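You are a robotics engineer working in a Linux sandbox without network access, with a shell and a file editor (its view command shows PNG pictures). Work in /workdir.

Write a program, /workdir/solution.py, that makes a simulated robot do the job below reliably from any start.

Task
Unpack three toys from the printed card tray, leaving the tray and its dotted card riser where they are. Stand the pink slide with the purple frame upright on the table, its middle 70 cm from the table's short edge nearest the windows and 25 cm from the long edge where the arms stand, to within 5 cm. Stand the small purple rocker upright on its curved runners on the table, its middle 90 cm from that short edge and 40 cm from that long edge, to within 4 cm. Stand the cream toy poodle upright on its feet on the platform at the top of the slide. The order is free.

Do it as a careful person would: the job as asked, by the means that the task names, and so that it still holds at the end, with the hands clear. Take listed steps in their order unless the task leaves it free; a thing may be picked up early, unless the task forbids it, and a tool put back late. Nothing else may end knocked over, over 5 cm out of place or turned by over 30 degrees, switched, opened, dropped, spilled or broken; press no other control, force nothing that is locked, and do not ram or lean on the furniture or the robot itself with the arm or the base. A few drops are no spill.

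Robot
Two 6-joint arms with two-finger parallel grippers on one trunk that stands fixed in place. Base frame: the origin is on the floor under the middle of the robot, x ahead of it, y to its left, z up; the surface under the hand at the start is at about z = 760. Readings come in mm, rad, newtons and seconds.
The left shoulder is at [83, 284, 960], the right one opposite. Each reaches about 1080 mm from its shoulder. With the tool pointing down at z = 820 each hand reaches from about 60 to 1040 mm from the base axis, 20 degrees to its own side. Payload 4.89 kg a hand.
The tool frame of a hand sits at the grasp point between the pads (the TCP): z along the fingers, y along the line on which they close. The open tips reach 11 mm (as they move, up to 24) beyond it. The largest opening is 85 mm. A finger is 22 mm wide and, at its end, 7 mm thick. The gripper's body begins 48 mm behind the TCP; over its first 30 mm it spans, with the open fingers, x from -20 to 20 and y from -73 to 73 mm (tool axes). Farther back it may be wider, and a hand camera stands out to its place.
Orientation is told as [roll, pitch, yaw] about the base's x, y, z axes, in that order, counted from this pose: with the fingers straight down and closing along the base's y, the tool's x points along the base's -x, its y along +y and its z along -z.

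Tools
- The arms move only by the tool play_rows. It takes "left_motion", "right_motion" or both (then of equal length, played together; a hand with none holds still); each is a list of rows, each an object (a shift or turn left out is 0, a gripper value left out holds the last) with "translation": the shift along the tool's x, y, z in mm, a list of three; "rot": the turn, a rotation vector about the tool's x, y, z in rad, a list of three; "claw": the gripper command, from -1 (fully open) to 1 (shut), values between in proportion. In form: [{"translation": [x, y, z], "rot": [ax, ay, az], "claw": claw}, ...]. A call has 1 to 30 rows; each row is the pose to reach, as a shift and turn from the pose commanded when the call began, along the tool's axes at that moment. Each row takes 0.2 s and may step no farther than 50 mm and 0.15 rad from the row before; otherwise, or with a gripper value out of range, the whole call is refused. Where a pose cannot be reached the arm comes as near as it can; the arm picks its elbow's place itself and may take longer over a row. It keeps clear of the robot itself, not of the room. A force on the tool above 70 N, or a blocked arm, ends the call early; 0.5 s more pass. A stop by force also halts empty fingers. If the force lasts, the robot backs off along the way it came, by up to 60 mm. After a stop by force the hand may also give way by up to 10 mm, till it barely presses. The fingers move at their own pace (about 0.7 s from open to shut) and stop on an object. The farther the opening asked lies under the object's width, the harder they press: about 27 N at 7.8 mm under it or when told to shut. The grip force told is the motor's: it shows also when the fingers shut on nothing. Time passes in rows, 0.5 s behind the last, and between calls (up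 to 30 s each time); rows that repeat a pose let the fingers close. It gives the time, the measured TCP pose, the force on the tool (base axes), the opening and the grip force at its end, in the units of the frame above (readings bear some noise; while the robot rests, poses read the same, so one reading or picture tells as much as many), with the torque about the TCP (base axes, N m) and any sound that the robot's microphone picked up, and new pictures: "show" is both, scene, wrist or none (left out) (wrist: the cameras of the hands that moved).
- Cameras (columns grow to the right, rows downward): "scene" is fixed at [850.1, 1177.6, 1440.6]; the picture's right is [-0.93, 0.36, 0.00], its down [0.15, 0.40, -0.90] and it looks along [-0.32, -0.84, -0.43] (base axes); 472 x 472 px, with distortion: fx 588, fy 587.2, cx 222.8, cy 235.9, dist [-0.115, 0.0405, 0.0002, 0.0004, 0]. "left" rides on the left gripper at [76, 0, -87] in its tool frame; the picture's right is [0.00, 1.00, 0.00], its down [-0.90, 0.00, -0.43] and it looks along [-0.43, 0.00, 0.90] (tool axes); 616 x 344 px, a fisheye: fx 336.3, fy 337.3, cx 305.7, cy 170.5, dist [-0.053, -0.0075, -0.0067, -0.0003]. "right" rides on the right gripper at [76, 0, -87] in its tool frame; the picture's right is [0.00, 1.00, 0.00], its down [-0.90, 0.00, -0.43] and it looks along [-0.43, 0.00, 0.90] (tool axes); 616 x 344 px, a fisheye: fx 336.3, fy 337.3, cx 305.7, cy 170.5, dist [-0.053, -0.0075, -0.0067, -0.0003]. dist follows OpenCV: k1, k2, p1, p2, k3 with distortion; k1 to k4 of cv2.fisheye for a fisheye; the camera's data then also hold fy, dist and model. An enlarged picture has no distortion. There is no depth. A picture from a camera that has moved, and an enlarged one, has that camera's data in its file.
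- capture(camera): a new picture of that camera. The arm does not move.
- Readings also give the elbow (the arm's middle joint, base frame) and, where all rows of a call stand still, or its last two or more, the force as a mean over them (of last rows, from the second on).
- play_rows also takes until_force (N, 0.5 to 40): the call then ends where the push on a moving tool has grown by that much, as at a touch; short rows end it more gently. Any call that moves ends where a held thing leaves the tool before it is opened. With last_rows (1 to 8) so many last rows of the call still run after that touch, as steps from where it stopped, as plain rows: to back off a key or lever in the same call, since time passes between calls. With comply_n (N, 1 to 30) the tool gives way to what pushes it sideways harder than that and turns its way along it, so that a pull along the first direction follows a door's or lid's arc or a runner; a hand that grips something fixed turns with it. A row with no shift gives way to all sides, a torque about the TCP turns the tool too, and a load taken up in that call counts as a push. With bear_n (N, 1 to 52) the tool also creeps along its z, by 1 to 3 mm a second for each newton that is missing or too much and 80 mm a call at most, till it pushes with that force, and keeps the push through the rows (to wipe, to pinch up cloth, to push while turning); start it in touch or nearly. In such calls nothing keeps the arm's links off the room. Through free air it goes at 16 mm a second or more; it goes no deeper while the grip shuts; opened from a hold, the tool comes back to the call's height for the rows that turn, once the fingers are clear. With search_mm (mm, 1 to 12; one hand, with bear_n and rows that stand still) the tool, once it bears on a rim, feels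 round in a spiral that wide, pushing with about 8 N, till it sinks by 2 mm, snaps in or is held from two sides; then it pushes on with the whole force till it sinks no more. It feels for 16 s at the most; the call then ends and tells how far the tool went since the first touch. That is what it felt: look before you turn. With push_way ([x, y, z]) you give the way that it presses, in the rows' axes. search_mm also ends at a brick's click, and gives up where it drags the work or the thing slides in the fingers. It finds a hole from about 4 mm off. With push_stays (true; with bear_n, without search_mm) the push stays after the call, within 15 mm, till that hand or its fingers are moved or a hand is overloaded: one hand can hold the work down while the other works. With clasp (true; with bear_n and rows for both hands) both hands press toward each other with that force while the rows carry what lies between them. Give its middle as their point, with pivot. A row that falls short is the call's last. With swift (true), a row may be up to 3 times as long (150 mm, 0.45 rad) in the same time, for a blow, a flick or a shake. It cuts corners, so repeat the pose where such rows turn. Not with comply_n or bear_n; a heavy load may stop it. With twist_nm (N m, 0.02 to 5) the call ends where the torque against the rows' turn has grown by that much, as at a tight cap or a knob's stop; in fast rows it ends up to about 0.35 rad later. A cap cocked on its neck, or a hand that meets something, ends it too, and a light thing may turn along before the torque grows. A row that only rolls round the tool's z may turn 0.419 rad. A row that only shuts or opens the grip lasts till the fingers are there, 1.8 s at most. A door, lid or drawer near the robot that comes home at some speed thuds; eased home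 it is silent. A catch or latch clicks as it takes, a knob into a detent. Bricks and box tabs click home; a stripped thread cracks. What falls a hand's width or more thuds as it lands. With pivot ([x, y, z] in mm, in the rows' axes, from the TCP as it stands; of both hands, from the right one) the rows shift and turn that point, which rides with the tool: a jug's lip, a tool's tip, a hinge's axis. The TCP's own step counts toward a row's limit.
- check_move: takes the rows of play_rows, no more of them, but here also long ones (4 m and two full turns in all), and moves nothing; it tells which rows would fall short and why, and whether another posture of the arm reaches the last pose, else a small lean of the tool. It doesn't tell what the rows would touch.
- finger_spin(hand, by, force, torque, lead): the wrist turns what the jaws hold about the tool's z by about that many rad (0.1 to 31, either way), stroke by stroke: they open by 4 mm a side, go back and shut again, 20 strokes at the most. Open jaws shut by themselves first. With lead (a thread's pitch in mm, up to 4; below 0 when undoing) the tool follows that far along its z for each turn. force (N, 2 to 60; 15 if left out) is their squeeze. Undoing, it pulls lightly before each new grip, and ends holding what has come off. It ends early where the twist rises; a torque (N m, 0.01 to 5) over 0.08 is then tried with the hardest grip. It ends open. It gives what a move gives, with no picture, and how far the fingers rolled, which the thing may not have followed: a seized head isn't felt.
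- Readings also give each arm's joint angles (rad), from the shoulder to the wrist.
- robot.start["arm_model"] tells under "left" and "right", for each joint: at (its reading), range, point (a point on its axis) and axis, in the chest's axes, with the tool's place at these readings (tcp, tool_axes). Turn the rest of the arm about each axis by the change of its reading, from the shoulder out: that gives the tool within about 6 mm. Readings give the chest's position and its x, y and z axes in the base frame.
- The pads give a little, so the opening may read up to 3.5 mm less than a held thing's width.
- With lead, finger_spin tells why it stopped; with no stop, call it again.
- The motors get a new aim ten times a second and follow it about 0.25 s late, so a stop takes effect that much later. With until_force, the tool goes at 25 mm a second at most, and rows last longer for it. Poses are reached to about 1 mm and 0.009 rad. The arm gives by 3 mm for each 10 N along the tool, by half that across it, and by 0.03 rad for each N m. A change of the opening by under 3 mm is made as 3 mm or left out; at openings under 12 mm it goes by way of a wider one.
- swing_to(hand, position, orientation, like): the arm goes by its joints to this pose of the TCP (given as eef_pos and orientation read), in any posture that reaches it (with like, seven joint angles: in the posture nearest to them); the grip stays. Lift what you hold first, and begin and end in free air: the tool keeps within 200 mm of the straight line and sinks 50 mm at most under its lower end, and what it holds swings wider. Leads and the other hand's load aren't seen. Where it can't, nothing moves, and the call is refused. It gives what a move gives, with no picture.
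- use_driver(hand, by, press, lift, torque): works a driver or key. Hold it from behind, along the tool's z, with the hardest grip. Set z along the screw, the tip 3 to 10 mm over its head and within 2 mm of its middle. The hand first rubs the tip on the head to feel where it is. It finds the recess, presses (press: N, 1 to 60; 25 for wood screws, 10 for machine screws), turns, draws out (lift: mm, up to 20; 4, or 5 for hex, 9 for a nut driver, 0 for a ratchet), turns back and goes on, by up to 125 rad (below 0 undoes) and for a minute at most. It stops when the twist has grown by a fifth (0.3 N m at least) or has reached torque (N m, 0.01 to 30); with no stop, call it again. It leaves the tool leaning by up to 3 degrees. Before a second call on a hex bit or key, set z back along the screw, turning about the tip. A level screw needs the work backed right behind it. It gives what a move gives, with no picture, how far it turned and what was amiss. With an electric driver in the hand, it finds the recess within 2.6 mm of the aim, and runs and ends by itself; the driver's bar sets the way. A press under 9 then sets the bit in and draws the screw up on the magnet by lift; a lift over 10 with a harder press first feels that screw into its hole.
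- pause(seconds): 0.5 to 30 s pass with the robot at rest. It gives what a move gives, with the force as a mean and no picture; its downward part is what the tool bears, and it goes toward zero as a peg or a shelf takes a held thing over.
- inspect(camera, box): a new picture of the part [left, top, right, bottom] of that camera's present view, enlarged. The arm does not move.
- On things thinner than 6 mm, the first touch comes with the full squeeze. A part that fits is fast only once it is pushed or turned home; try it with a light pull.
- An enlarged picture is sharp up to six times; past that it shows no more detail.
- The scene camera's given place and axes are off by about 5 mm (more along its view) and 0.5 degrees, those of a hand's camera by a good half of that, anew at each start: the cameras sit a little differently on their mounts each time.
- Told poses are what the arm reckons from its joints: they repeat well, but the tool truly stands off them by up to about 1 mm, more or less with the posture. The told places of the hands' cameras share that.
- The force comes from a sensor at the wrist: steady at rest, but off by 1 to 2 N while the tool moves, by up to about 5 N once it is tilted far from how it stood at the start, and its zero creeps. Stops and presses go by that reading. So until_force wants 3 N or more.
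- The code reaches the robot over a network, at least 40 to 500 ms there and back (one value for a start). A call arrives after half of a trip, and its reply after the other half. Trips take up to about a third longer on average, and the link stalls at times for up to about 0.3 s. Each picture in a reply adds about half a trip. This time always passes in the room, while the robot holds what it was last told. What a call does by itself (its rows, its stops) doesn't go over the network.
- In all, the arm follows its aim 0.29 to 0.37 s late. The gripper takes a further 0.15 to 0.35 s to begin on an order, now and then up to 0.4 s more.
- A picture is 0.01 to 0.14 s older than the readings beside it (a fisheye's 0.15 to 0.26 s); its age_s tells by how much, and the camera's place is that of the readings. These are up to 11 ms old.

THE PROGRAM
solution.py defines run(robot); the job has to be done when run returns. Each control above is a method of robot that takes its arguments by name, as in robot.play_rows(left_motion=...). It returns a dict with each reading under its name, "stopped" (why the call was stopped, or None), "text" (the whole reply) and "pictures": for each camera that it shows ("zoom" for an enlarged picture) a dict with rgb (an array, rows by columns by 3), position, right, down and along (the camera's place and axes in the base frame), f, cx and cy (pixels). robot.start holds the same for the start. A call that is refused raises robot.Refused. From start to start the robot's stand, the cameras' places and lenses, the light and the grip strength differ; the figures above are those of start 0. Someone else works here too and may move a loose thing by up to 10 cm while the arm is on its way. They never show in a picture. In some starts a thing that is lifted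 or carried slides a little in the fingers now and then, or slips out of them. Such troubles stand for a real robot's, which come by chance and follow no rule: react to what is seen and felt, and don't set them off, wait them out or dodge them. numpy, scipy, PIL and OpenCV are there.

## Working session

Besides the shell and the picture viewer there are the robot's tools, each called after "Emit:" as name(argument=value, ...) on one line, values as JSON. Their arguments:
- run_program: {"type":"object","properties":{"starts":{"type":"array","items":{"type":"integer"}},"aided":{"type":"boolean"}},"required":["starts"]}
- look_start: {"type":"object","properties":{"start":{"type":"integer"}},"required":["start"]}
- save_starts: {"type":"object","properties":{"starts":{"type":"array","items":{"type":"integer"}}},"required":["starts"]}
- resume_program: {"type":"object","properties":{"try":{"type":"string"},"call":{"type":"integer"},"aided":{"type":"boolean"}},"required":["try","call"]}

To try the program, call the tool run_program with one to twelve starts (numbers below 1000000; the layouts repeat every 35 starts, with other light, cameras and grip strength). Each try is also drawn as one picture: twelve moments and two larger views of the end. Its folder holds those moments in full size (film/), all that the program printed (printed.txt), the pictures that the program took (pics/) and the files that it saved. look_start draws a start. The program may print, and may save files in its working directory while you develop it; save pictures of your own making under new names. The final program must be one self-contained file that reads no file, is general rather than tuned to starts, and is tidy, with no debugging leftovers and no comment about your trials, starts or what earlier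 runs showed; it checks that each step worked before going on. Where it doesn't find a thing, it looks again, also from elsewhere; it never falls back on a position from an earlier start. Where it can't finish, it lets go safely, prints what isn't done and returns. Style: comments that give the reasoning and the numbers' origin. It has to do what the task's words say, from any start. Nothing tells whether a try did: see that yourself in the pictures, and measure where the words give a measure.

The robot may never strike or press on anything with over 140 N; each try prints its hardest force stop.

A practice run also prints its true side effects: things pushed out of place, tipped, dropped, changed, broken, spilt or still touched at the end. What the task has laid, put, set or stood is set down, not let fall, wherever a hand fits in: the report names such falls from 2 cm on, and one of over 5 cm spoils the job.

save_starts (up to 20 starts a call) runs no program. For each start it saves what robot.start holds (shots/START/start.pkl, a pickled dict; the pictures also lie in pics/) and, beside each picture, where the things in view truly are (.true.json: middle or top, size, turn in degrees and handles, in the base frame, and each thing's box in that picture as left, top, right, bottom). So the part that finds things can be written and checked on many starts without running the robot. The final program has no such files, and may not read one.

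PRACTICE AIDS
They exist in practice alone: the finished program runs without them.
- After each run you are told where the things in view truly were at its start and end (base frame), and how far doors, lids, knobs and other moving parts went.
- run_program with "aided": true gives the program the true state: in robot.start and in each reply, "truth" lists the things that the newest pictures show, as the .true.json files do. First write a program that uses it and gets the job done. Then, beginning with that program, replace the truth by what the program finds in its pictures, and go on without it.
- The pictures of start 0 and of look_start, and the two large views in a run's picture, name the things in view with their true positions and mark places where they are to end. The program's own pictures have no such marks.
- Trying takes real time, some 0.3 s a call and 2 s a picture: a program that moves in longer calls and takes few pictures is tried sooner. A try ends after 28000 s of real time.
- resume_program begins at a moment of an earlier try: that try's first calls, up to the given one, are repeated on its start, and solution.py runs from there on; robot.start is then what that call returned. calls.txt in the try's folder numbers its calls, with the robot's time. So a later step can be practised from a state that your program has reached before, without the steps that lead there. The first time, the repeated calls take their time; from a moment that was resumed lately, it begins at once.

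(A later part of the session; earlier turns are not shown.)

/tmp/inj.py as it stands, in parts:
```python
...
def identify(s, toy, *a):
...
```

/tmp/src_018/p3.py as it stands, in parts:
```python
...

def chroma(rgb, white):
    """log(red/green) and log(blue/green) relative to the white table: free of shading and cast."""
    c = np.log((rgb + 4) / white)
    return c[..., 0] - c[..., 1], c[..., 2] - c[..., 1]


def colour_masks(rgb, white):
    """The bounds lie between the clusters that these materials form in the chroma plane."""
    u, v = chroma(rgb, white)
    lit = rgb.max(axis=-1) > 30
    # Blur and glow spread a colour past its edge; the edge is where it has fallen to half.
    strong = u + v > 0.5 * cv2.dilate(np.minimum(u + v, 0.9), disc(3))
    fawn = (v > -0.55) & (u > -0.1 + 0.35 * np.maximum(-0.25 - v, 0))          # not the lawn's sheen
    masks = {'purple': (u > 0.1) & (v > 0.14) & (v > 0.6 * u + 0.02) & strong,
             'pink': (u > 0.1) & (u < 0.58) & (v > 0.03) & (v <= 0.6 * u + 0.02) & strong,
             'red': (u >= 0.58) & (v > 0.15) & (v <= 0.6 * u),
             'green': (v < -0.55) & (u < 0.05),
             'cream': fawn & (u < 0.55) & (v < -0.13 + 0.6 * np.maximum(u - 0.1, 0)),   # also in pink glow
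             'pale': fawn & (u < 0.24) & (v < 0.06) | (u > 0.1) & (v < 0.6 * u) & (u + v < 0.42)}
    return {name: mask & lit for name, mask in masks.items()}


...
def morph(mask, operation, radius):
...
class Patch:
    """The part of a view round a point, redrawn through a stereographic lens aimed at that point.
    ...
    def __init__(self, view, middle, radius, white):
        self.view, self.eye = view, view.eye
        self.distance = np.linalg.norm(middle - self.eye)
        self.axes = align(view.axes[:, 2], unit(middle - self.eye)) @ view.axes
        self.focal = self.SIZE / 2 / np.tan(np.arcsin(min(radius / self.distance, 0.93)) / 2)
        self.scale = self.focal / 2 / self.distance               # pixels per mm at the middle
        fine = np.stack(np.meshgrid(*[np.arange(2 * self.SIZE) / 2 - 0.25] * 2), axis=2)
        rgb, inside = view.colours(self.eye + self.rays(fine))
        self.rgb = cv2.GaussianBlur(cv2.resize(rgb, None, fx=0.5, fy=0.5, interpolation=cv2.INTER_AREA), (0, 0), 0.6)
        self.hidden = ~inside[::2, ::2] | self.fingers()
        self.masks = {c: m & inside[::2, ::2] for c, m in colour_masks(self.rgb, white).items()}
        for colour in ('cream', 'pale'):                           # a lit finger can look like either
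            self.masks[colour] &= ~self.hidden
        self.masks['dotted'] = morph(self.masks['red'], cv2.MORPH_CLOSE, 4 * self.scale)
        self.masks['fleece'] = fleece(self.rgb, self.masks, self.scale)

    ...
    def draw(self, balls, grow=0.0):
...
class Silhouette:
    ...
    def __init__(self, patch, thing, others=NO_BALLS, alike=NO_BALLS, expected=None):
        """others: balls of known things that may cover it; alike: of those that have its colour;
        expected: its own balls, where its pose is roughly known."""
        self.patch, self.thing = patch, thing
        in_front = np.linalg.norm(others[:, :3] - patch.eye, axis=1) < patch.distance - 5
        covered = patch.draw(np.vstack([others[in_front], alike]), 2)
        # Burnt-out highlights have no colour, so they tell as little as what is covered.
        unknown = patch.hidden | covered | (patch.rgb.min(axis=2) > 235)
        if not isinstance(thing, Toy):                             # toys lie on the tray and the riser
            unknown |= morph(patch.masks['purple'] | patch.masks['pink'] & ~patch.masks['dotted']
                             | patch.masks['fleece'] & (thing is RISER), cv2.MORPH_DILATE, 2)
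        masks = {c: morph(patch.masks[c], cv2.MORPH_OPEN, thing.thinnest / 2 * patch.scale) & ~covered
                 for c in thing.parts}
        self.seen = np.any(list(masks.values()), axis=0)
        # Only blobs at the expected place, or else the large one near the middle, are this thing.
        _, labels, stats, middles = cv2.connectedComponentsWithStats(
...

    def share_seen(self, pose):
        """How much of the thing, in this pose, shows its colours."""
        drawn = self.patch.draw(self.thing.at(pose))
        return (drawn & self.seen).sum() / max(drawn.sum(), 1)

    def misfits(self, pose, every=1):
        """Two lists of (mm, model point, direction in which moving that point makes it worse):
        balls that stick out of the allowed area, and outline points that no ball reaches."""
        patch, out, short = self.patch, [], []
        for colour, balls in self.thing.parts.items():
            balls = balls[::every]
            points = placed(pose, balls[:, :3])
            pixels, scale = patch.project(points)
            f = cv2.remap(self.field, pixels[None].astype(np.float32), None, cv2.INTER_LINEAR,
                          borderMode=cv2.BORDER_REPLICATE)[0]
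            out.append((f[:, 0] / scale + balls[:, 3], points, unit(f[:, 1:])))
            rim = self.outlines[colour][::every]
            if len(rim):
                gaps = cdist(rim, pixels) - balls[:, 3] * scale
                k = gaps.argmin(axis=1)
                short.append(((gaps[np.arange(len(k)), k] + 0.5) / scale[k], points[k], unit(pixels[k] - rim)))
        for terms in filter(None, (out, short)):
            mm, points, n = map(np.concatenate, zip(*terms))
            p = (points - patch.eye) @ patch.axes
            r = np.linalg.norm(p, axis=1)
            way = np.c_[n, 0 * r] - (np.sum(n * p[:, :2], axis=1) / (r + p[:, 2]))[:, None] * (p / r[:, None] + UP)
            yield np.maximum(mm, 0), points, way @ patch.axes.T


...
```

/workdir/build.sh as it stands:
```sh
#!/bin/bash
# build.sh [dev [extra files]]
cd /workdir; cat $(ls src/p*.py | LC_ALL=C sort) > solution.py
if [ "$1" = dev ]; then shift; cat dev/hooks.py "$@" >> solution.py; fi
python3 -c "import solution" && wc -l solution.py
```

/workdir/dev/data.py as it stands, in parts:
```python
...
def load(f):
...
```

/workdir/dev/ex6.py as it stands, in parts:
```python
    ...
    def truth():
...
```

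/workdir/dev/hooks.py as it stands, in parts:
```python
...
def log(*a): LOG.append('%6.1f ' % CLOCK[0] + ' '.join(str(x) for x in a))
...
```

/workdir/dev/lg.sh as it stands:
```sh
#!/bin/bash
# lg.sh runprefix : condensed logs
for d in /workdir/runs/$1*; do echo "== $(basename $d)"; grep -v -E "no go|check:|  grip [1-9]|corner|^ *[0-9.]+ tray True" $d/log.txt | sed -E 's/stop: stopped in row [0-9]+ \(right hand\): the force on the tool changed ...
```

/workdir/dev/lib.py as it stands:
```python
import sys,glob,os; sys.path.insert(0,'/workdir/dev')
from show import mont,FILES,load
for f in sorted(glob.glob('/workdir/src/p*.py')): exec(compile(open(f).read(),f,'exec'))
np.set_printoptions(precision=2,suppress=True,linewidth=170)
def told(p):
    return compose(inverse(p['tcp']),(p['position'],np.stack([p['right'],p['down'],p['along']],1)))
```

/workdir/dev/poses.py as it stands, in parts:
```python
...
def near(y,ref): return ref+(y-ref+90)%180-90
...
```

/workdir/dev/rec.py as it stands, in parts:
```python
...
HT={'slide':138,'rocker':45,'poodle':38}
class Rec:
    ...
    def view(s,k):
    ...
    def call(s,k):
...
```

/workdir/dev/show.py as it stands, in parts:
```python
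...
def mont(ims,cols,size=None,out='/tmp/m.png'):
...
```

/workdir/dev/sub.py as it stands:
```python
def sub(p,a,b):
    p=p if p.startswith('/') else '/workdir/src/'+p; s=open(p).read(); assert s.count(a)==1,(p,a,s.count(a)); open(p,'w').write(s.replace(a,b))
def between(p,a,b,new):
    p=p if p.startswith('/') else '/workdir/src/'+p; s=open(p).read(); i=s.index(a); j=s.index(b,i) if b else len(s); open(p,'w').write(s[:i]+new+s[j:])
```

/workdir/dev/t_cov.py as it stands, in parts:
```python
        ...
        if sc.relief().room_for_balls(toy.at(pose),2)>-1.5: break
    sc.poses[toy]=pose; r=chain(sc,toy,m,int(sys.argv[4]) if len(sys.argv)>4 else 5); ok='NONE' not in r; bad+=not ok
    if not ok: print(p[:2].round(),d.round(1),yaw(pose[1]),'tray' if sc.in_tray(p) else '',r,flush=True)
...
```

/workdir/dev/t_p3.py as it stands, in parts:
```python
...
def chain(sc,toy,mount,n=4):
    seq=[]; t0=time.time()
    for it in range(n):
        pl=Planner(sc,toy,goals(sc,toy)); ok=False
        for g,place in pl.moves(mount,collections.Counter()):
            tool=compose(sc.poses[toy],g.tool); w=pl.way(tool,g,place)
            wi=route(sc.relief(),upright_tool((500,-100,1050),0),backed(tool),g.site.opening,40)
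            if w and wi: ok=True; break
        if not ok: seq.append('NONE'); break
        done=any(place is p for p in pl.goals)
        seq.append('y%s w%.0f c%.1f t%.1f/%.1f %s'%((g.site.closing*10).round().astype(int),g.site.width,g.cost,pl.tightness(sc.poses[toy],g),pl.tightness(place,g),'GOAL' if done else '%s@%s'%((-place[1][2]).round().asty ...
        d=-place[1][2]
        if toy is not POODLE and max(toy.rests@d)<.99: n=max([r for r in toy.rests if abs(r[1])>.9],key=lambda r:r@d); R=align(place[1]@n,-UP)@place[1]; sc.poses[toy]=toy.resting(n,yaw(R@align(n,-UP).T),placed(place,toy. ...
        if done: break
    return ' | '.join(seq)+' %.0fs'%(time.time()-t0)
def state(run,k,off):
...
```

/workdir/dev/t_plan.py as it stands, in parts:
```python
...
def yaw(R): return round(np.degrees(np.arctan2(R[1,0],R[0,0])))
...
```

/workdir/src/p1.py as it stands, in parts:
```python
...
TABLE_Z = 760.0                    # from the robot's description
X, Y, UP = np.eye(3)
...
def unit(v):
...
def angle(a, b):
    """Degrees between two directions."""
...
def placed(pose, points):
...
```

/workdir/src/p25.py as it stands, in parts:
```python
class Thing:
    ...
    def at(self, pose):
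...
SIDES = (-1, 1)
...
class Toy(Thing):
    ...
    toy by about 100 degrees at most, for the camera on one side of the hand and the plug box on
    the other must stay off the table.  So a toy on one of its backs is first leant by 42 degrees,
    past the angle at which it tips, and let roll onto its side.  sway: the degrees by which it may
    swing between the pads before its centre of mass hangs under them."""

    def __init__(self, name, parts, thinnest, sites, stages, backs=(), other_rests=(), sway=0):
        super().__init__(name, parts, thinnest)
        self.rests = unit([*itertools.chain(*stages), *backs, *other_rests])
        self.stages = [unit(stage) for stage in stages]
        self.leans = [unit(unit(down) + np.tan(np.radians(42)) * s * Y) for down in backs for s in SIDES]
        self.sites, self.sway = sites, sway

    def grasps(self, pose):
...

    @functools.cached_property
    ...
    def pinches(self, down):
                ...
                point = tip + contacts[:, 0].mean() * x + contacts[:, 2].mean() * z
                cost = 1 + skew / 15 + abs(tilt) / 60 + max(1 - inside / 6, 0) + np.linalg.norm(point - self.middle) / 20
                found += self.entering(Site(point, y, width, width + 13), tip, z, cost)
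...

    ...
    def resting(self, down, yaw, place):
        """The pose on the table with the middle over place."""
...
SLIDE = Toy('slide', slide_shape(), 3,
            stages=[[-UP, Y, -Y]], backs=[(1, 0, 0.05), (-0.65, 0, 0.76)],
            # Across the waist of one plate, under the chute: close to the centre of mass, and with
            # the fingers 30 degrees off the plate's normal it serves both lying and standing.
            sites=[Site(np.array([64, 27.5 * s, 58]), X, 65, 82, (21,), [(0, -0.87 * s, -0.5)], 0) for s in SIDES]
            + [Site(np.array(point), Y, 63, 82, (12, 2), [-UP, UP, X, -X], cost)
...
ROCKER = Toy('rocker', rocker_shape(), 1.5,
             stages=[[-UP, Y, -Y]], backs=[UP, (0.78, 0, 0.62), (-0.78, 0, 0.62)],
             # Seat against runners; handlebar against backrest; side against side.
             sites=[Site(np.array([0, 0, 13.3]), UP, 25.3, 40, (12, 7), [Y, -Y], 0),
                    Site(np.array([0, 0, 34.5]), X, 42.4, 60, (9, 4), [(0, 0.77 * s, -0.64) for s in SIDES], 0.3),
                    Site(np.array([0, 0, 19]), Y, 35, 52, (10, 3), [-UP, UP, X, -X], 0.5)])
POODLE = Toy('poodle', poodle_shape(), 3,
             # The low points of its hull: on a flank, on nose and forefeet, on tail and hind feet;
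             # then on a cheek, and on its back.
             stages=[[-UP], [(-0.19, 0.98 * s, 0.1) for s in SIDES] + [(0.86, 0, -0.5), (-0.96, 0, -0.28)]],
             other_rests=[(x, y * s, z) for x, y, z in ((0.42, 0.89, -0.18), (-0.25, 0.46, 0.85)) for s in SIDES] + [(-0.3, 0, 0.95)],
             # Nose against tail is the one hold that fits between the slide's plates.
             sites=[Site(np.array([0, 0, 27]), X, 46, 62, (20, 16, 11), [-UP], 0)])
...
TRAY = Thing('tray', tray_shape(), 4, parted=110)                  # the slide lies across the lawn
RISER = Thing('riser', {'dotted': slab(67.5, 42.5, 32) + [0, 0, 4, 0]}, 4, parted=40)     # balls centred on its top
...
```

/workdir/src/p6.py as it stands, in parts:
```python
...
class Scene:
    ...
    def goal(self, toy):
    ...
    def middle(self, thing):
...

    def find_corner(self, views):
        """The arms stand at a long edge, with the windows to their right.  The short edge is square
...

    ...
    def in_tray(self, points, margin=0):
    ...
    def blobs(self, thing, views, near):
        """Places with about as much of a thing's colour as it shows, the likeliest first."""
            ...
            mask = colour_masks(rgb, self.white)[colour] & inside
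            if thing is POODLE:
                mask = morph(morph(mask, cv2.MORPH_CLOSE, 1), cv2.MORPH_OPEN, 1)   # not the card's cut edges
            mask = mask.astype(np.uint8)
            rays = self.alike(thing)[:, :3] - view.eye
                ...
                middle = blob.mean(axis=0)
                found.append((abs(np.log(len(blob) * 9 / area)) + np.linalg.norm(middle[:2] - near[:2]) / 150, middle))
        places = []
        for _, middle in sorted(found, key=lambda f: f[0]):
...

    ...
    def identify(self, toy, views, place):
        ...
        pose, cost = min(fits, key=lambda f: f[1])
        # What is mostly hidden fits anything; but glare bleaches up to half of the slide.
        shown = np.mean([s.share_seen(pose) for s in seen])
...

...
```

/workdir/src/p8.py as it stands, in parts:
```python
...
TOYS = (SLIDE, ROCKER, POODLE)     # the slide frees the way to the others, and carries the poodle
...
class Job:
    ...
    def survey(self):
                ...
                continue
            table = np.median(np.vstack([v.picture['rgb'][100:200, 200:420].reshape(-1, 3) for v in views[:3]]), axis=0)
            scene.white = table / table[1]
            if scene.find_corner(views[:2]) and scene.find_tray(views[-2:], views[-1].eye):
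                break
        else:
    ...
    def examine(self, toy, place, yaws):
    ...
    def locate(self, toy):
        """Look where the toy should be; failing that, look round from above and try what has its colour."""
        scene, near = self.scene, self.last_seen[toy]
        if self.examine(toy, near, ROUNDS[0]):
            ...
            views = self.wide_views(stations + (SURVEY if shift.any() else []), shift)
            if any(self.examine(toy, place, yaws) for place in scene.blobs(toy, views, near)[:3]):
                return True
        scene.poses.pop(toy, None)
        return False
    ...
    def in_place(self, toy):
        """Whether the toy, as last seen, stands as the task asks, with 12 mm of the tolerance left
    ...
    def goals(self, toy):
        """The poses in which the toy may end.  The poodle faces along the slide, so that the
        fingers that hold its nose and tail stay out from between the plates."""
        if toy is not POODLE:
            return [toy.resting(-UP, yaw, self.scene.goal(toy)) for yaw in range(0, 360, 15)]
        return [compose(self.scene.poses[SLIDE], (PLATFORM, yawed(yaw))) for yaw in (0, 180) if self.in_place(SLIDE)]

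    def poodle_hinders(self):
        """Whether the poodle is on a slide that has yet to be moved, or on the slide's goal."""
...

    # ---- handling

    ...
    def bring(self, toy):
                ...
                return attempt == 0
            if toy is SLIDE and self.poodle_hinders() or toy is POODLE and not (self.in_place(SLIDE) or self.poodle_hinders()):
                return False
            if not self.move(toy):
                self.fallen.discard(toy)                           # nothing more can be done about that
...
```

```bash
cd /workdir
dev/lg.sh 018_start101 135 | grep -v -E "in_hand.*same|NONE at" | awk '$1>1690' | head -40
```

```text
== 018_start101
1694.3 #876 touch F [-1.0, 0.4, -1.2] at [752.6, -10.3, 808.2]
1694.3 SET rocker True [745 2 784] y30 t0
2134.8 identify @73 poodle 3 c0.26 [ 656 -168 854] y-119 t85
2145.9 confirm @74 poodle c0.57 NONE
2145.9 PICK poodle site 0 z [ 0. -3. -9.] x [ 0. 9. -3.] c0.5 False
2184.4 identify @75 poodle 3 c0.24 [ 659 -166 855] y-122 t84
2201.3 grip 0 -> 0.0 16.9 z 859.1
2205.3 PICK poodle site 0 z [ 0. -3. -9.] x [ 0. 9. -3.] c0.5 False
2243.0 identify @76 poodle 3 c1.55 [ 708 -190 855] y-120 t76
2551.9 identify @84 rocker 3 c0.22 [746 3 782] y-149 t0
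2566.5 confirm @85 poodle c0.34 [ 712 -193 855] y-119 t76
2572.6 grip 0 -> 45.2 21.6 z 872.8
2572.6 PICK poodle site 4 z [-2. -9. -4.] x [-1. -4. 9.] c1.0 True
2578.7 grip 0 -> 22.4 19.5 z 871.2
2578.7 replan [ 505 -387 779] y-140 t0
2582.9 grip 0 -> 22.8 20.2 z 874.1
2582.9 replan [ 505 -387 779] y-140 t0
2585.2 #1320 stop: stopped in row 5 (right hand): the force on the tool passed F [-0.1, -1.7, 5.5] at [620.8, -294.4, 875.4]
2586.4 grip 0 -> 22.4 19.8 z 875.1
2586.4 replan [ 505 -387 779] y-140 t0
2597.4 #1326 touch F [-0.1, 0.8, -3.0] at [513.2, -401.7, 789.0]
2597.4 SET poodle True [ 505 -387 781] y-140 t0
2672.7 identify @87 poodle 3 c0.90 [ 511 -429 783] y159 t107
2746.9 identify @89 slide 3 c0.64 [ 467 -342 792] y11 t90
2770.5 identify @90 slide 3 c0.35 [ 471 -347 792] y10 t89
2786.7 confirm @91 slide c0.43 [ 473 -346 792] y10 t89
2793.3 grip 0 -> 65.5 21.4 z 817.8
2793.3 PICK slide site 1 z [ 0. -9. -5.] x [ 0. 5. -9.] c0.0 True
2816.3 #1432 touch F [0.0, 1.4, -1.3] at [604.9, -128.6, 816.4]
2816.3 SET slide True [ 595 -197 829] y60 t0
2926.8 identify @98 slide 3 c0.32 [ 596 -197 829] y59 t0
3279.4 identify @109 poodle 3 c0.24 [ 511 -426 779] y-83 t156
3295.2 confirm @110 poodle c0.27 [ 511 -425 779] y-92 t156
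3300.8 grip 0 -> 18.8 21.6 z 796.1
3300.8 PICK poodle site 1 z [-2. 0. 10.] x [10. -0. 2.] c1.6 True
3310.2 #1697 touch F [-0.8, -0.9, -0.8] at [505.7, -376.4, 796.3]
3310.2 SET poodle True [ 505 -387 781] y-52 t149
3349.2 identify @111 poodle 3 c0.37 [ 524 -380 771] y-124 t97
3460.3 identify @113 slide 3 c0.32 [ 597 -196 829] y60 t0
```

```bash
cd /workdir/dev && cat > /tmp/v.py <<'E'
import sys; sys.path.insert(0,'/workdir/dev')
from rec import *
R=Rec('018_start101'); sc,toy,V,ex=R.call(2); print(sc.white,[v.no for v in V])
ims=[]
for v in [R.view(3),R.view(4)]+V:
    p=Patch(v,np.array([385,165,810.]),75,sc.white); im=p.rgb.astype(np.uint8).copy()
    for m,c in ((p.masks['cream'],(0,0,255)),(p.masks['fleece'],(0,200,0))):
        cs,_=cv2.findContours(m.astype(np.uint8),cv2.RETR_LIST,cv2.CHAIN_APPROX_NONE); cv2.drawContours(im,cs,-1,c,1)
    ims.append(im)
mont(ims,6,220)
E
python3 /tmp/v.py
```

```text
[1. 1. 1.] []
```

View /tmp/m.png

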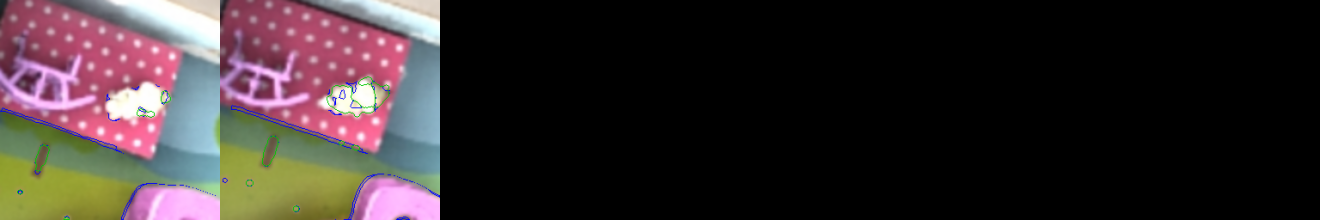

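```bash
cd /workdir/dev && cat > t_reg.py <<'E'
# t_reg.py NAME part : replay all recorded identify calls -> /tmp/reg_NAME_part.pkl ; t_reg.py cmp A B
from rec import *
import sys,os
if sys.argv[1]=='cmp':
    A,B=[{k:v for f in glob.glob(f'/tmp/reg_{n}_*.pkl') for k,v in pickle.load(open(f,'rb')).items()} for n in sys.argv[2:4]]
    for n,D in (('A',A),('B',B)):
        print(n,len(D),'found',sum(v[0] is not None for v in D.values()),'101:',sum(v[0] is not None for k,v in D.items() if '101' in k[0]),
          {t:np.round(np.mean([min(v[1],6) for k,v in D.items() if v[1] is not None and k[2]==t]),2) for t in HT})
    for k in sorted(A):
        a,b=A[k],B.get(k)
        if b and ((a[0] is None)!=(b[0] is None) or a[0] is not None and (np.linalg.norm(a[0]-b[0])>3 or angle(a[2],b[2])>20)):
            print(k,*['None' if x[0] is None else '%s e%s'%(x[0].round().astype(int),x[1] and round(x[1])) for x in (a,b)])
    sys.exit()
runs=[os.path.basename(d) for p in ('017','018','021_start210','016_start25','014_start20') for d in sorted(glob.glob(f'/workdir/runs/{p}*'))]
out={}; n=0
for run in runs:
    R=Rec(run)
    for k,c in enumerate(R.calls):
        if c['kind']!='identify' or None in c['views']: continue
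        n+=1
        if n%2!=int(sys.argv[2]): continue
        sc,toy,V,ex=R.call(k); p=sc.identify(toy,V,ex[0]) if V else None
        t=V[-1].truth.get('toy '+toy.name) if V else None; c=None if p is None else placed(p,UP*HT[toy.name]/2)
        out[run,k,toy.name]=(c,None if p is None or not t else float(np.linalg.norm(c-t['centre'])),None if p is None else p[1][2])
pickle.dump(out,open(f'/tmp/reg_{sys.argv[1]}_{sys.argv[2]}.pkl','wb'))
E
cat > reg.sh <<'E'
#!/bin/bash
cd /workdir/dev; export OMP_NUM_THREADS=1 OPENBLAS_NUM_THREADS=1; python3 t_reg.py $1 0 & python3 t_reg.py $1 1; wait; python3 t_reg.py cmp ${2:-base} $1
E
chmod +x reg.sh; time ./reg.sh base
```

```text
A 298 found 215 101: 26 {'slide': np.float64(1.61), 'rocker': np.float64(1.11), 'poodle': np.float64(1.15)}
B 298 found 215 101: 26 {'slide': np.float64(1.61), 'rocker': np.float64(1.11), 'poodle': np.float64(1.15)}
real	2m47.512s
user	5m21.219s
sys	0m3.374s
```

```bash
cd /workdir/dev && python3 - <<'E'
from sub import *
between('p3.py','def chroma(','def colour_masks','''def chroma(rgb, white):
    """log(red/green) and log(blue/green) relative to the white table: free of shading and cast.
    Where the brightest channel is clipped, the cast is gone, and so is about half of the colour."""
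    clipped = np.clip((rgb.max(axis=-1, keepdims=True) - 244) / 9, 0, 1)
    c = (np.log(rgb + 4) - (1 - clipped) * np.log(white)) * (1 + clipped)
    return c[..., 0] - c[..., 1], c[..., 2] - c[..., 1]


''')
sub('p3.py',"""        for colour in ('cream', 'pale'):  ""","""        self.burnt = self.rgb.min(axis=2) > 235
        for colour in ('cream', 'pale'):  """)
sub('p3.py',"unknown = patch.hidden | covered | (patch.rgb.min(axis=2) > 235)","unknown = patch.hidden | covered | patch.burnt")
between('p3.py','    def share_seen','    def misfits','''    def share_seen(self, pose):
        """How much of the thing, in this pose, shows its colours; up to 60 % may be burnt out."""
        drawn = self.patch.draw(self.thing.at(pose))
        return (drawn & self.seen).sum() / max((drawn & (self.seen | ~self.patch.burnt)).sum(), 0.4 * drawn.sum(), 1)

''')
sub('p6.py',"""        # What is mostly hidden fits anything; but glare bleaches up to half of the slide.""","""        # What is mostly hidden fits anything; but sheen bleaches up to half of the slide.""")
E
./reg.sh a
```

```text
A 298 found 215 101: 26 {'slide': np.float64(1.61), 'rocker': np.float64(1.11), 'poodle': np.float64(1.15)}
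B 298 found 240 101: 51 {'slide': np.float64(1.55), 'rocker': np.float64(1.07), 'poodle': np.float64(1.1)}
('014_start20', 7, 'slide') [552  57 797] e5 [553  55 806] e5
('017_start27', 32, 'slide') [ 539 -204  829] e1 [ 541 -205  829] e3
('018_start101', 24, 'slide') None [ 604 -221  829] eNone
('018_start101', 25, 'slide') None [ 612 -199  842] eNone
('018_start101', 26, 'slide') [ 607 -220  829] eNone [ 604 -221  829] eNone
('018_start101', 33, 'rocker') None [703  13 778] eNone
('018_start101', 34, 'rocker') None [704  14 778] eNone
('018_start101', 36, 'rocker') None [703  13 778] eNone
('018_start101', 39, 'rocker') None [705  12 778] eNone
('018_start101', 49, 'slide') None [ 603 -219  829] eNone
('018_start101', 51, 'slide') None [ 603 -221  829] eNone
('018_start101', 52, 'slide') None [ 602 -219  829] eNone
('018_start101', 55, 'rocker') None [704  13 778] eNone
('018_start101', 63, 'rocker') None [746   3 782] eNone
('018_start101', 64, 'rocker') None [748   3 782] eNone
('018_start101', 67, 'rocker') None [748   4 782] eNone
('018_start101', 70, 'rocker') None [747   3 782] eNone
('018_start101', 86, 'poodle') None [ 507 -422  787] eNone
('018_start101', 89, 'slide') [ 467 -342  792] eNone [ 472 -346  792] eNone
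('018_start101', 97, 'slide') None [ 595 -197  829] eNone
('018_start101', 99, 'rocker') None [746   2 782] eNone
('018_start101', 100, 'rocker') None [746   2 782] eNone
('018_start101', 103, 'rocker') None [746   2 782] eNone
('018_start101', 106, 'rocker') None [745   2 782] eNone
('018_start101', 109, 'poodle') [ 513 -428  771] eNone [ 510 -428  776] eNone
('018_start101', 112, 'slide') None [ 594 -197  829] eNone
('018_start101', 115, 'poodle') [ 524 -379  771] eNone [ 524 -381  771] eNone
('018_start101', 122, 'slide') None [ 595 -196  829] eNone
('018_start101', 125, 'rocker') None [748   4 782] eNone
('018_start101', 128, 'rocker') None [748   4 782] eNone
('018_start101', 131, 'rocker') None [748  10 782] eNone
('018_start101', 134, 'poodle') [ 585 -423  779] eNone [ 588 -422  779] eNone
```

```bash
cd /workdir/dev && for i in 0 1; do cp /tmp/reg_a_$i.pkl /tmp/reg_base_$i.pkl; done; python3 - <<'E'
from sub import *
sub('p25.py',"max(1 - inside / 6, 0) + np","3 * max(1 - inside / 6, 0) ** 2 + np")
sub('p6.py',"""            if thing is POODLE:
                mask = morph(morph(mask, cv2.MORPH_CLOSE, 1), cv2.MORPH_OPEN, 1)   # not the card's cut edges
""","""            if thing is POODLE:                                    # or a small burnt-out spot; not the card's cut edges
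                burnt = rgb.min(axis=2) > 235
                mask = morph(morph(mask, cv2.MORPH_CLOSE, 1) | burnt & ~morph(morph(burnt, cv2.MORPH_OPEN, 8), cv2.MORPH_DILATE, 4),
                             cv2.MORPH_OPEN, 1)
""")
sub('p6.py',"""                found.append((abs(np.log(len(blob) * 9 / area)) + np.linalg.norm(middle[:2] - near[:2]) / 150, middle))
""","""                other_thing = np.any(np.linalg.norm(self.clutter[:, :2] - middle[:2], axis=1) < 20)
                found.append((abs(np.log(len(blob) * 9 / area)) + np.linalg.norm(middle[:2] - near[:2]) / 150
                              + 1.5 * other_thing, middle))
""")
sub('p8.py',"""            table = np.median(np.vstack([v.picture['rgb'][100:200, 200:420].reshape(-1, 3) for v in views[:3]]), axis=0)
            scene.white = table / table[1]
""","""            scene.find_white(views[:3])
""")
sub('p6.py',"""    def find_corner(""","""    def find_white(self, views):
        \"\"\"The cast of light and camera, from what is nearly grey and not clipped in views of the table.\"\"\"
        rgb = np.vstack([view.picture['rgb'][100:200, 200:420].reshape(-1, 3) for view in views])
        grey = rgb[(rgb.max(axis=1) < 244) & (rgb.min(axis=1) > 0.7 * rgb.max(axis=1))]
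        if len(grey) > len(rgb) / 4:
            self.white = np.median(grey, axis=0) / np.median(grey[:, 1])

    def find_corner(""")
sub('p8.py',"scene, near = self.scene, self.last_seen[toy]","scene, near, tried = self.scene, self.last_seen[toy], []")
sub('p8.py',"""            if any(self.examine(toy, place, yaws) for place in scene.blobs(toy, views, near)[:3]):
                return True
""","""            places = scene.blobs(toy, views, near)
            for place in sorted(places, key=lambda p: sum(np.linalg.norm(p - other) < 45 for other in tried))[:4]:
                if self.examine(toy, place, yaws):
                    return True
                tried.append(place)                                # in the next round, new places come first
""")
sub('p8.py',"""        if toy is not POODLE:
            return [toy.resting(-UP, yaw, self.scene.goal(toy)) for yaw in range(0, 360, 15)]
""","""        if toy is not POODLE:
            yaws = range(45, 316, 15) if toy is SLIDE else range(0, 360, 15)
            return [toy.resting(-UP, yaw, self.scene.goal(toy)) for yaw in yaws]
""")
sub('p8.py',"""The poses in which the toy may end.  The poodle faces along the slide, so that the
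        fingers that hold its nose and tail stay out from between the plates.""","""The poses in which the toy may end.  The slide's chute does not point at the near edge,
        lest a poodle that slips go down it and off the table.  The poodle faces along the slide,
        so that the fingers that hold its nose and tail have room between the plates.""")
sub('p8.py',"""            if toy is SLIDE and self.poodle_hinders() or toy is POODLE and not (self.in_place(SLIDE) or self.poodle_hinders()):
                return False
""","""            if not self.may_move(toy):
                return False
""")
between('p8.py',"    def poodle_hinders","    # ---- handling",'''    def may_move(self, toy):
        """The hand keeps off the table while it might run into a larger toy that it has lost sight
        of.  The poodle waits for the slide, unless it is on the slide or on the slide's goal."""
        scene, poodle = self.scene, self.last_seen[POODLE]
        if any(other not in scene.poses for other in TOYS[:TOYS.index(toy)]):
            return False
        if toy is ROCKER or self.in_place(SLIDE):
            return True
        hinders = not scene.in_tray(poodle) and (
            np.linalg.norm(poodle - scene.goal(SLIDE)) < 130
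            or poodle[2] > TABLE_Z + 45 and np.linalg.norm(poodle - self.last_seen[SLIDE]) < 230)
        return hinders == (toy is POODLE)

''')
E
cat > /tmp/b.py <<'E'
import sys; sys.path.insert(0,'/workdir/dev')
from t_p3 import *
for run in [os.path.basename(d) for d in sorted(glob.glob('/workdir/runs/018*')+glob.glob('/workdir/runs/021*')+glob.glob('/workdir/runs/017*'))]:
    R=Rec(run); sc,toy,V,ex=R.call(2); w=sc.white; sc.white=np.ones(3); sc.find_white([R.view(i) for i in range(3)]); sc.poses.pop(POODLE,None)
    e=placed(sc.poses[TRAY],np.array([-100,15,30])); t=placed(sc.poses[RISER],np.array([38,4,30]))
    print(run,np.round(w,3).tolist(),np.round(sc.white,3).tolist(),[int(np.linalg.norm((b-t)[:2])) for b in sc.blobs(POODLE,[R.view(3),R.view(4)],e)][:6])
E
sed -i 's/^import sys;/import sys,os;/' /tmp/b.py; python3 /tmp/b.py; grep -n "def goals" -A4 t_plan.py
```

```text
017_start26 [1.124, 1.0, 0.917] [1.116, 1.0, 0.939] [16, 90, 145, 200, 79, 262]
017_start27 [1.045, 1.0, 0.94] [1.052, 1.0, 0.943] [9, 222, 145, 174, 336, 379]
017_start28 [1.059, 1.0, 0.964] [1.06, 1.0, 0.958] [14, 147, 115, 227, 295, 232]
018_start100 [1.04, 1.0, 0.94] [1.04, 1.0, 0.94] [12, 223, 143, 220, 225, 383]
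018_start101 [1.0, 1.0, 1.0] [1.0, 1.0, 1.0] [13, 135, 181, 138, 83, 249]
018_start102 [1.004, 1.0, 0.971] [1.008, 1.0, 0.966] [14, 228, 151, 308, 258, 367]
018_start103 [1.083, 1.0, 0.926] [1.091, 1.0, 0.933] [16, 84, 152, 203, 119, 201]
018_start104 [1.028, 1.0, 0.972] [1.028, 1.0, 0.972] [15, 146, 229, 315, 300, 391]
018_start105 [1.018, 1.0, 0.964] [1.018, 1.0, 0.964] [12, 228, 149, 295, 312, 362]
021_start210 [1.013, 1.0, 0.987] [1.013, 1.0, 0.987] [8, 142, 228, 381, 280, 307]
021_start29 [1.087, 1.0, 0.948] [1.094, 1.0, 0.953] [15, 195, 76, 146, 140, 129]
11:def goals(sc,toy):
12-    if toy in GOALS: return [toy.resting(-UP,y,sc.goal(toy)) for y in range(0,360,15)]
13-    return [compose(sc.poses[SLIDE],(PLATFORM,yawed(y))) for y in (0,180)]
14-def desc(toy,g): return 'site%d c%.2f z%s x%s'%([id(s) for s in toy.sites].index(id(g.site)),g.cost,g.tool[1][:,2].round(2),g.tool[1][:,0].round(1))
15-def yaw(R): return round(np.degrees(np.arctan2(R[1,0],R[0,0])))
```

```bash
cd /workdir/dev && sed -i 's/for y in range(0,360,15)\]/for y in (range(45,316,15) if toy is SLIDE else range(0,360,15))]/' t_plan.py && export OMP_NUM_THREADS=1 OPENBLAS_NUM_THREADS=1; (timeout 560 python3 t_cov.py r 60 0 > /tmp/c0.txt &  timeout 280 python3 t_cov.py s 50 1 > /tmp/c1.txt; timeout 280 python3 t_cov.py p 50 1 > /tmp/c2.txt; wait); for i in 0 1 2; do cut -c1-170 /tmp/c$i.txt; echo; done
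```

```text
[383. 110.] [0.8 0.  0.6] 9 tray NONE 3s
[506. 150.] [0.8 0.  0.6] -161 tray NONE 2s
2 of 60

[490.  17.] [-0. -0. -1.] -89 tray NONE 9s
1 of 50

[688.  92.] [-0.3 -0.5  0.9] 127  y[-10   0  -3] w45 c1.4 t0.4/0.4 [0 0 1]@[ 732 -157] | NONE 5s
1 of 50
```

```bash
cd /workdir/dev && python3 - <<'E'
from sub import *
sub('p25.py',"""    the other must stay off the table.  So a toy on one of its backs is first leant by 42 degrees,
    past the angle at which it tips, and let roll onto its side.  sway: the degrees by which it may
    swing between the pads before its centre of mass hangs under them.\"\"\"

    def __init__(self, name, parts, thinnest, sites, stages, backs=(), other_rests=(), sway=0):
        super().__init__(name, parts, thinnest)
        self.rests = unit([*itertools.chain(*stages), *backs, *other_rests])
        self.stages = [unit(stage) for stage in stages]
        self.leans = [unit(unit(down) + np.tan(np.radians(42)) * s * Y) for down in backs for s in SIDES]
""","""    the other must stay off the table.  So a toy on one of its backs is first leant by 42 degrees,
    past the angle at which it tips, and let roll onto its side (leans, if they are not those).
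    sway: the degrees by which it may swing between the pads till its centre of mass hangs under them.\"\"\"

    def __init__(self, name, parts, thinnest, sites, stages, backs, leans=(), sway=0):
        super().__init__(name, parts, thinnest)
        self.rests = unit([*itertools.chain(*stages), *backs])
        self.stages = [unit(stage) for stage in stages]
        self.leans = list(unit(leans or [unit(down) + np.tan(np.radians(42)) * s * Y for down in backs for s in SIDES]))
""")
sub('p25.py',"""             other_rests=[(x, y * s, z) for x, y, z in ((0.42, 0.89, -0.18), (-0.25, 0.46, 0.85)) for s in SIDES] + [(-0.3, 0, 0.95)],
""","""             backs=[(x, y * s, z) for x, y, z in ((0.42, 0.89, -0.18), (-0.25, 0.46, 0.85)) for s in SIDES] + [(-0.3, 0, 0.95)],
             leans=[(-0.15, 0.84 * s, 0.52) for s in SIDES],
""")
E
export OMP_NUM_THREADS=1 OPENBLAS_NUM_THREADS=1; sed -i 's/if toy is not POODLE and max(toy.rests@d)<.99:/if max(toy.rests@d)<.95:/' t_p3.py; sed -i "s/ok='NONE' not in r/ok='GOAL' in r/" t_cov.py; (timeout 500 python3 t_cov.py p 50 1 > /tmp/c0.txt &  timeout 500 python3 t_cov.py p 50 2 > /tmp/c1.txt; wait); for i in 0 1; do cut -c1-250 /tmp/c$i.txt; echo; done
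cat > /tmp/s.py <<'E'
import sys,os; sys.path.insert(0,'/workdir/dev')
from t_p3 import *
for run,off in (('018_start105',(0,0,0)),('018_start104',(50,0,0)),('018_start103',(100,0,0)),('017_start28',(50,-50,0)),('016_start24',(0,-50,0))):
    sc,m=state(run,3,off); print(run,chain(sc,SLIDE,m),yaw(sc.poses[SLIDE][1]),'||',chain(sc,ROCKER,m),'||',chain(sc,POODLE,m))
E
python3 /tmp/s.py
```

```text
0 of 50

0 of 50

018_start105 y[10  0  0] w65 c0.0 t0.0/0.0 GOAL 1s 45 || y[ 0  0 10] w25 c0.0 t0.3/0.3 [0 1 0]@[624  -7] | y[10  0  0] w42 c0.7 t0.0/0.0 GOAL 3s || y[10  0  0] w46 c0.4 t0.0/0.7 GOAL 1s
018_start104 y[10  0  0] w65 c0.0 t0.0/0.0 GOAL 1s 45 || y[ 0  0 10] w25 c0.0 t0.3/0.3 [0 1 0]@[682   6] | y[10  0  0] w42 c0.7 t0.0/0.0 GOAL 2s || y[10  0  0] w46 c0.4 t0.0/0.7 GOAL 1s
018_start103 y[10  0  0] w65 c0.0 t0.0/0.0 GOAL 1s -45 || y[ 0  0 10] w25 c0.0 t0.3/0.3 [0 1 0]@[689 -81] | y[10  0  0] w42 c0.7 t0.0/0.0 GOAL 2s || y[10  0  0] w46 c0.4 t0.0/0.7 GOAL 1s
017_start28 y[10  0  0] w65 c0.0 t0.0/0.0 GOAL 1s 45 || y[ 0  0 10] w25 c0.0 t0.3/0.3 [0 1 0]@[674 -57] | y[10  0  0] w42 c0.7 t0.0/0.0 GOAL 2s || y[10  0  0] w46 c0.4 t0.0/0.7 GOAL 1s
016_start24 y[10  0  0] w65 c0.0 t0.0/0.0 GOAL 1s 45 || y[ 0  0 10] w25 c0.0 t0.3/0.3 [0 1 0]@[624 -57] | y[10  0  0] w42 c0.7 t0.0/0.0 GOAL 2s || y[10  0  0] w46 c0.4 t0.0/0.7 GOAL 0s
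```

```bash
cd /workdir && for s in 100 102; do dev/lg.sh 018_start$s 120 | grep -E "==|PICK|SET|CHANGED|replan|stop:" | head -14; done; ./build.sh dev; cp -r src /tmp/src_022
```

```text
== 018_start100
 113.5 PICK slide site 0 z [ 0. 9. -5.] x [-0. 5. 9.] c0.0 True
 142.8 SET slide True [ 548 -199 829] y45 t0
 214.6 PICK rocker site 0 z [ 0. 10. 0.] x [-10. 0. 0.] c0.0 True
 231.2 SET rocker True [657 11 781] y60 t89
 277.8 PICK rocker site 1 z [ 0. 8. -6.] x [-0. 6. 8.] c0.7 False
 352.4 PICK rocker site 1 z [ 0. 9. -5.] x [-0. 5. 9.] c0.9 True
 362.8 #182 stop: stopped in row 7 (right hand): the held thing left the tool; F [-0.4, -1.1, 4.3] at [700.9, -11.1, 828
 434.9 PICK rocker site 2 z [ 0. 0. -10.] x [-10. 0. -0.] c0.5 True
 442.9 SET rocker True [697 1 783] y45 t0
 521.1 PICK poodle site 0 z [ 0. -0. -10.] x [ 0. 10. -0.] c0.0 True
 524.8 #261 stop: stopped in row 9 (right hand): the held thing left the tool; F [-0.3, -0.3, 1.0] at [451.7, 146.9, 825
== 018_start102
 113.7 PICK slide site 0 z [ 0. 9. -5.] x [-0. 5. 9.] c0.0 True
 140.5 SET slide True [ 551 -204 840] y30 t0
 212.7 PICK rocker site 0 z [ 0. 10. 0.] x [-10. 0. 0.] c0.0 True
 229.8 SET rocker True [622 6 778] y60 t90
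 276.2 PICK rocker site 1 z [ 0. 8. -6.] x [-0. 6. 8.] c0.7 False
 349.2 PICK rocker site 1 z [ 0. 8. -6.] x [-0. 6. 8.] c0.7 True
 366.8 SET rocker True [701 -6 783] y30 t0
 439.7 PICK poodle site 0 z [ 0. -0. -10.] x [ 0. 10. -0.] c0.0 True
 450.9 #225 stop: stopped in row 4 (right hand): the held thing left the tool; F [0.6, 0.7, -0.6] at [590.7, -97.4, 936.
1654 solution.py
```

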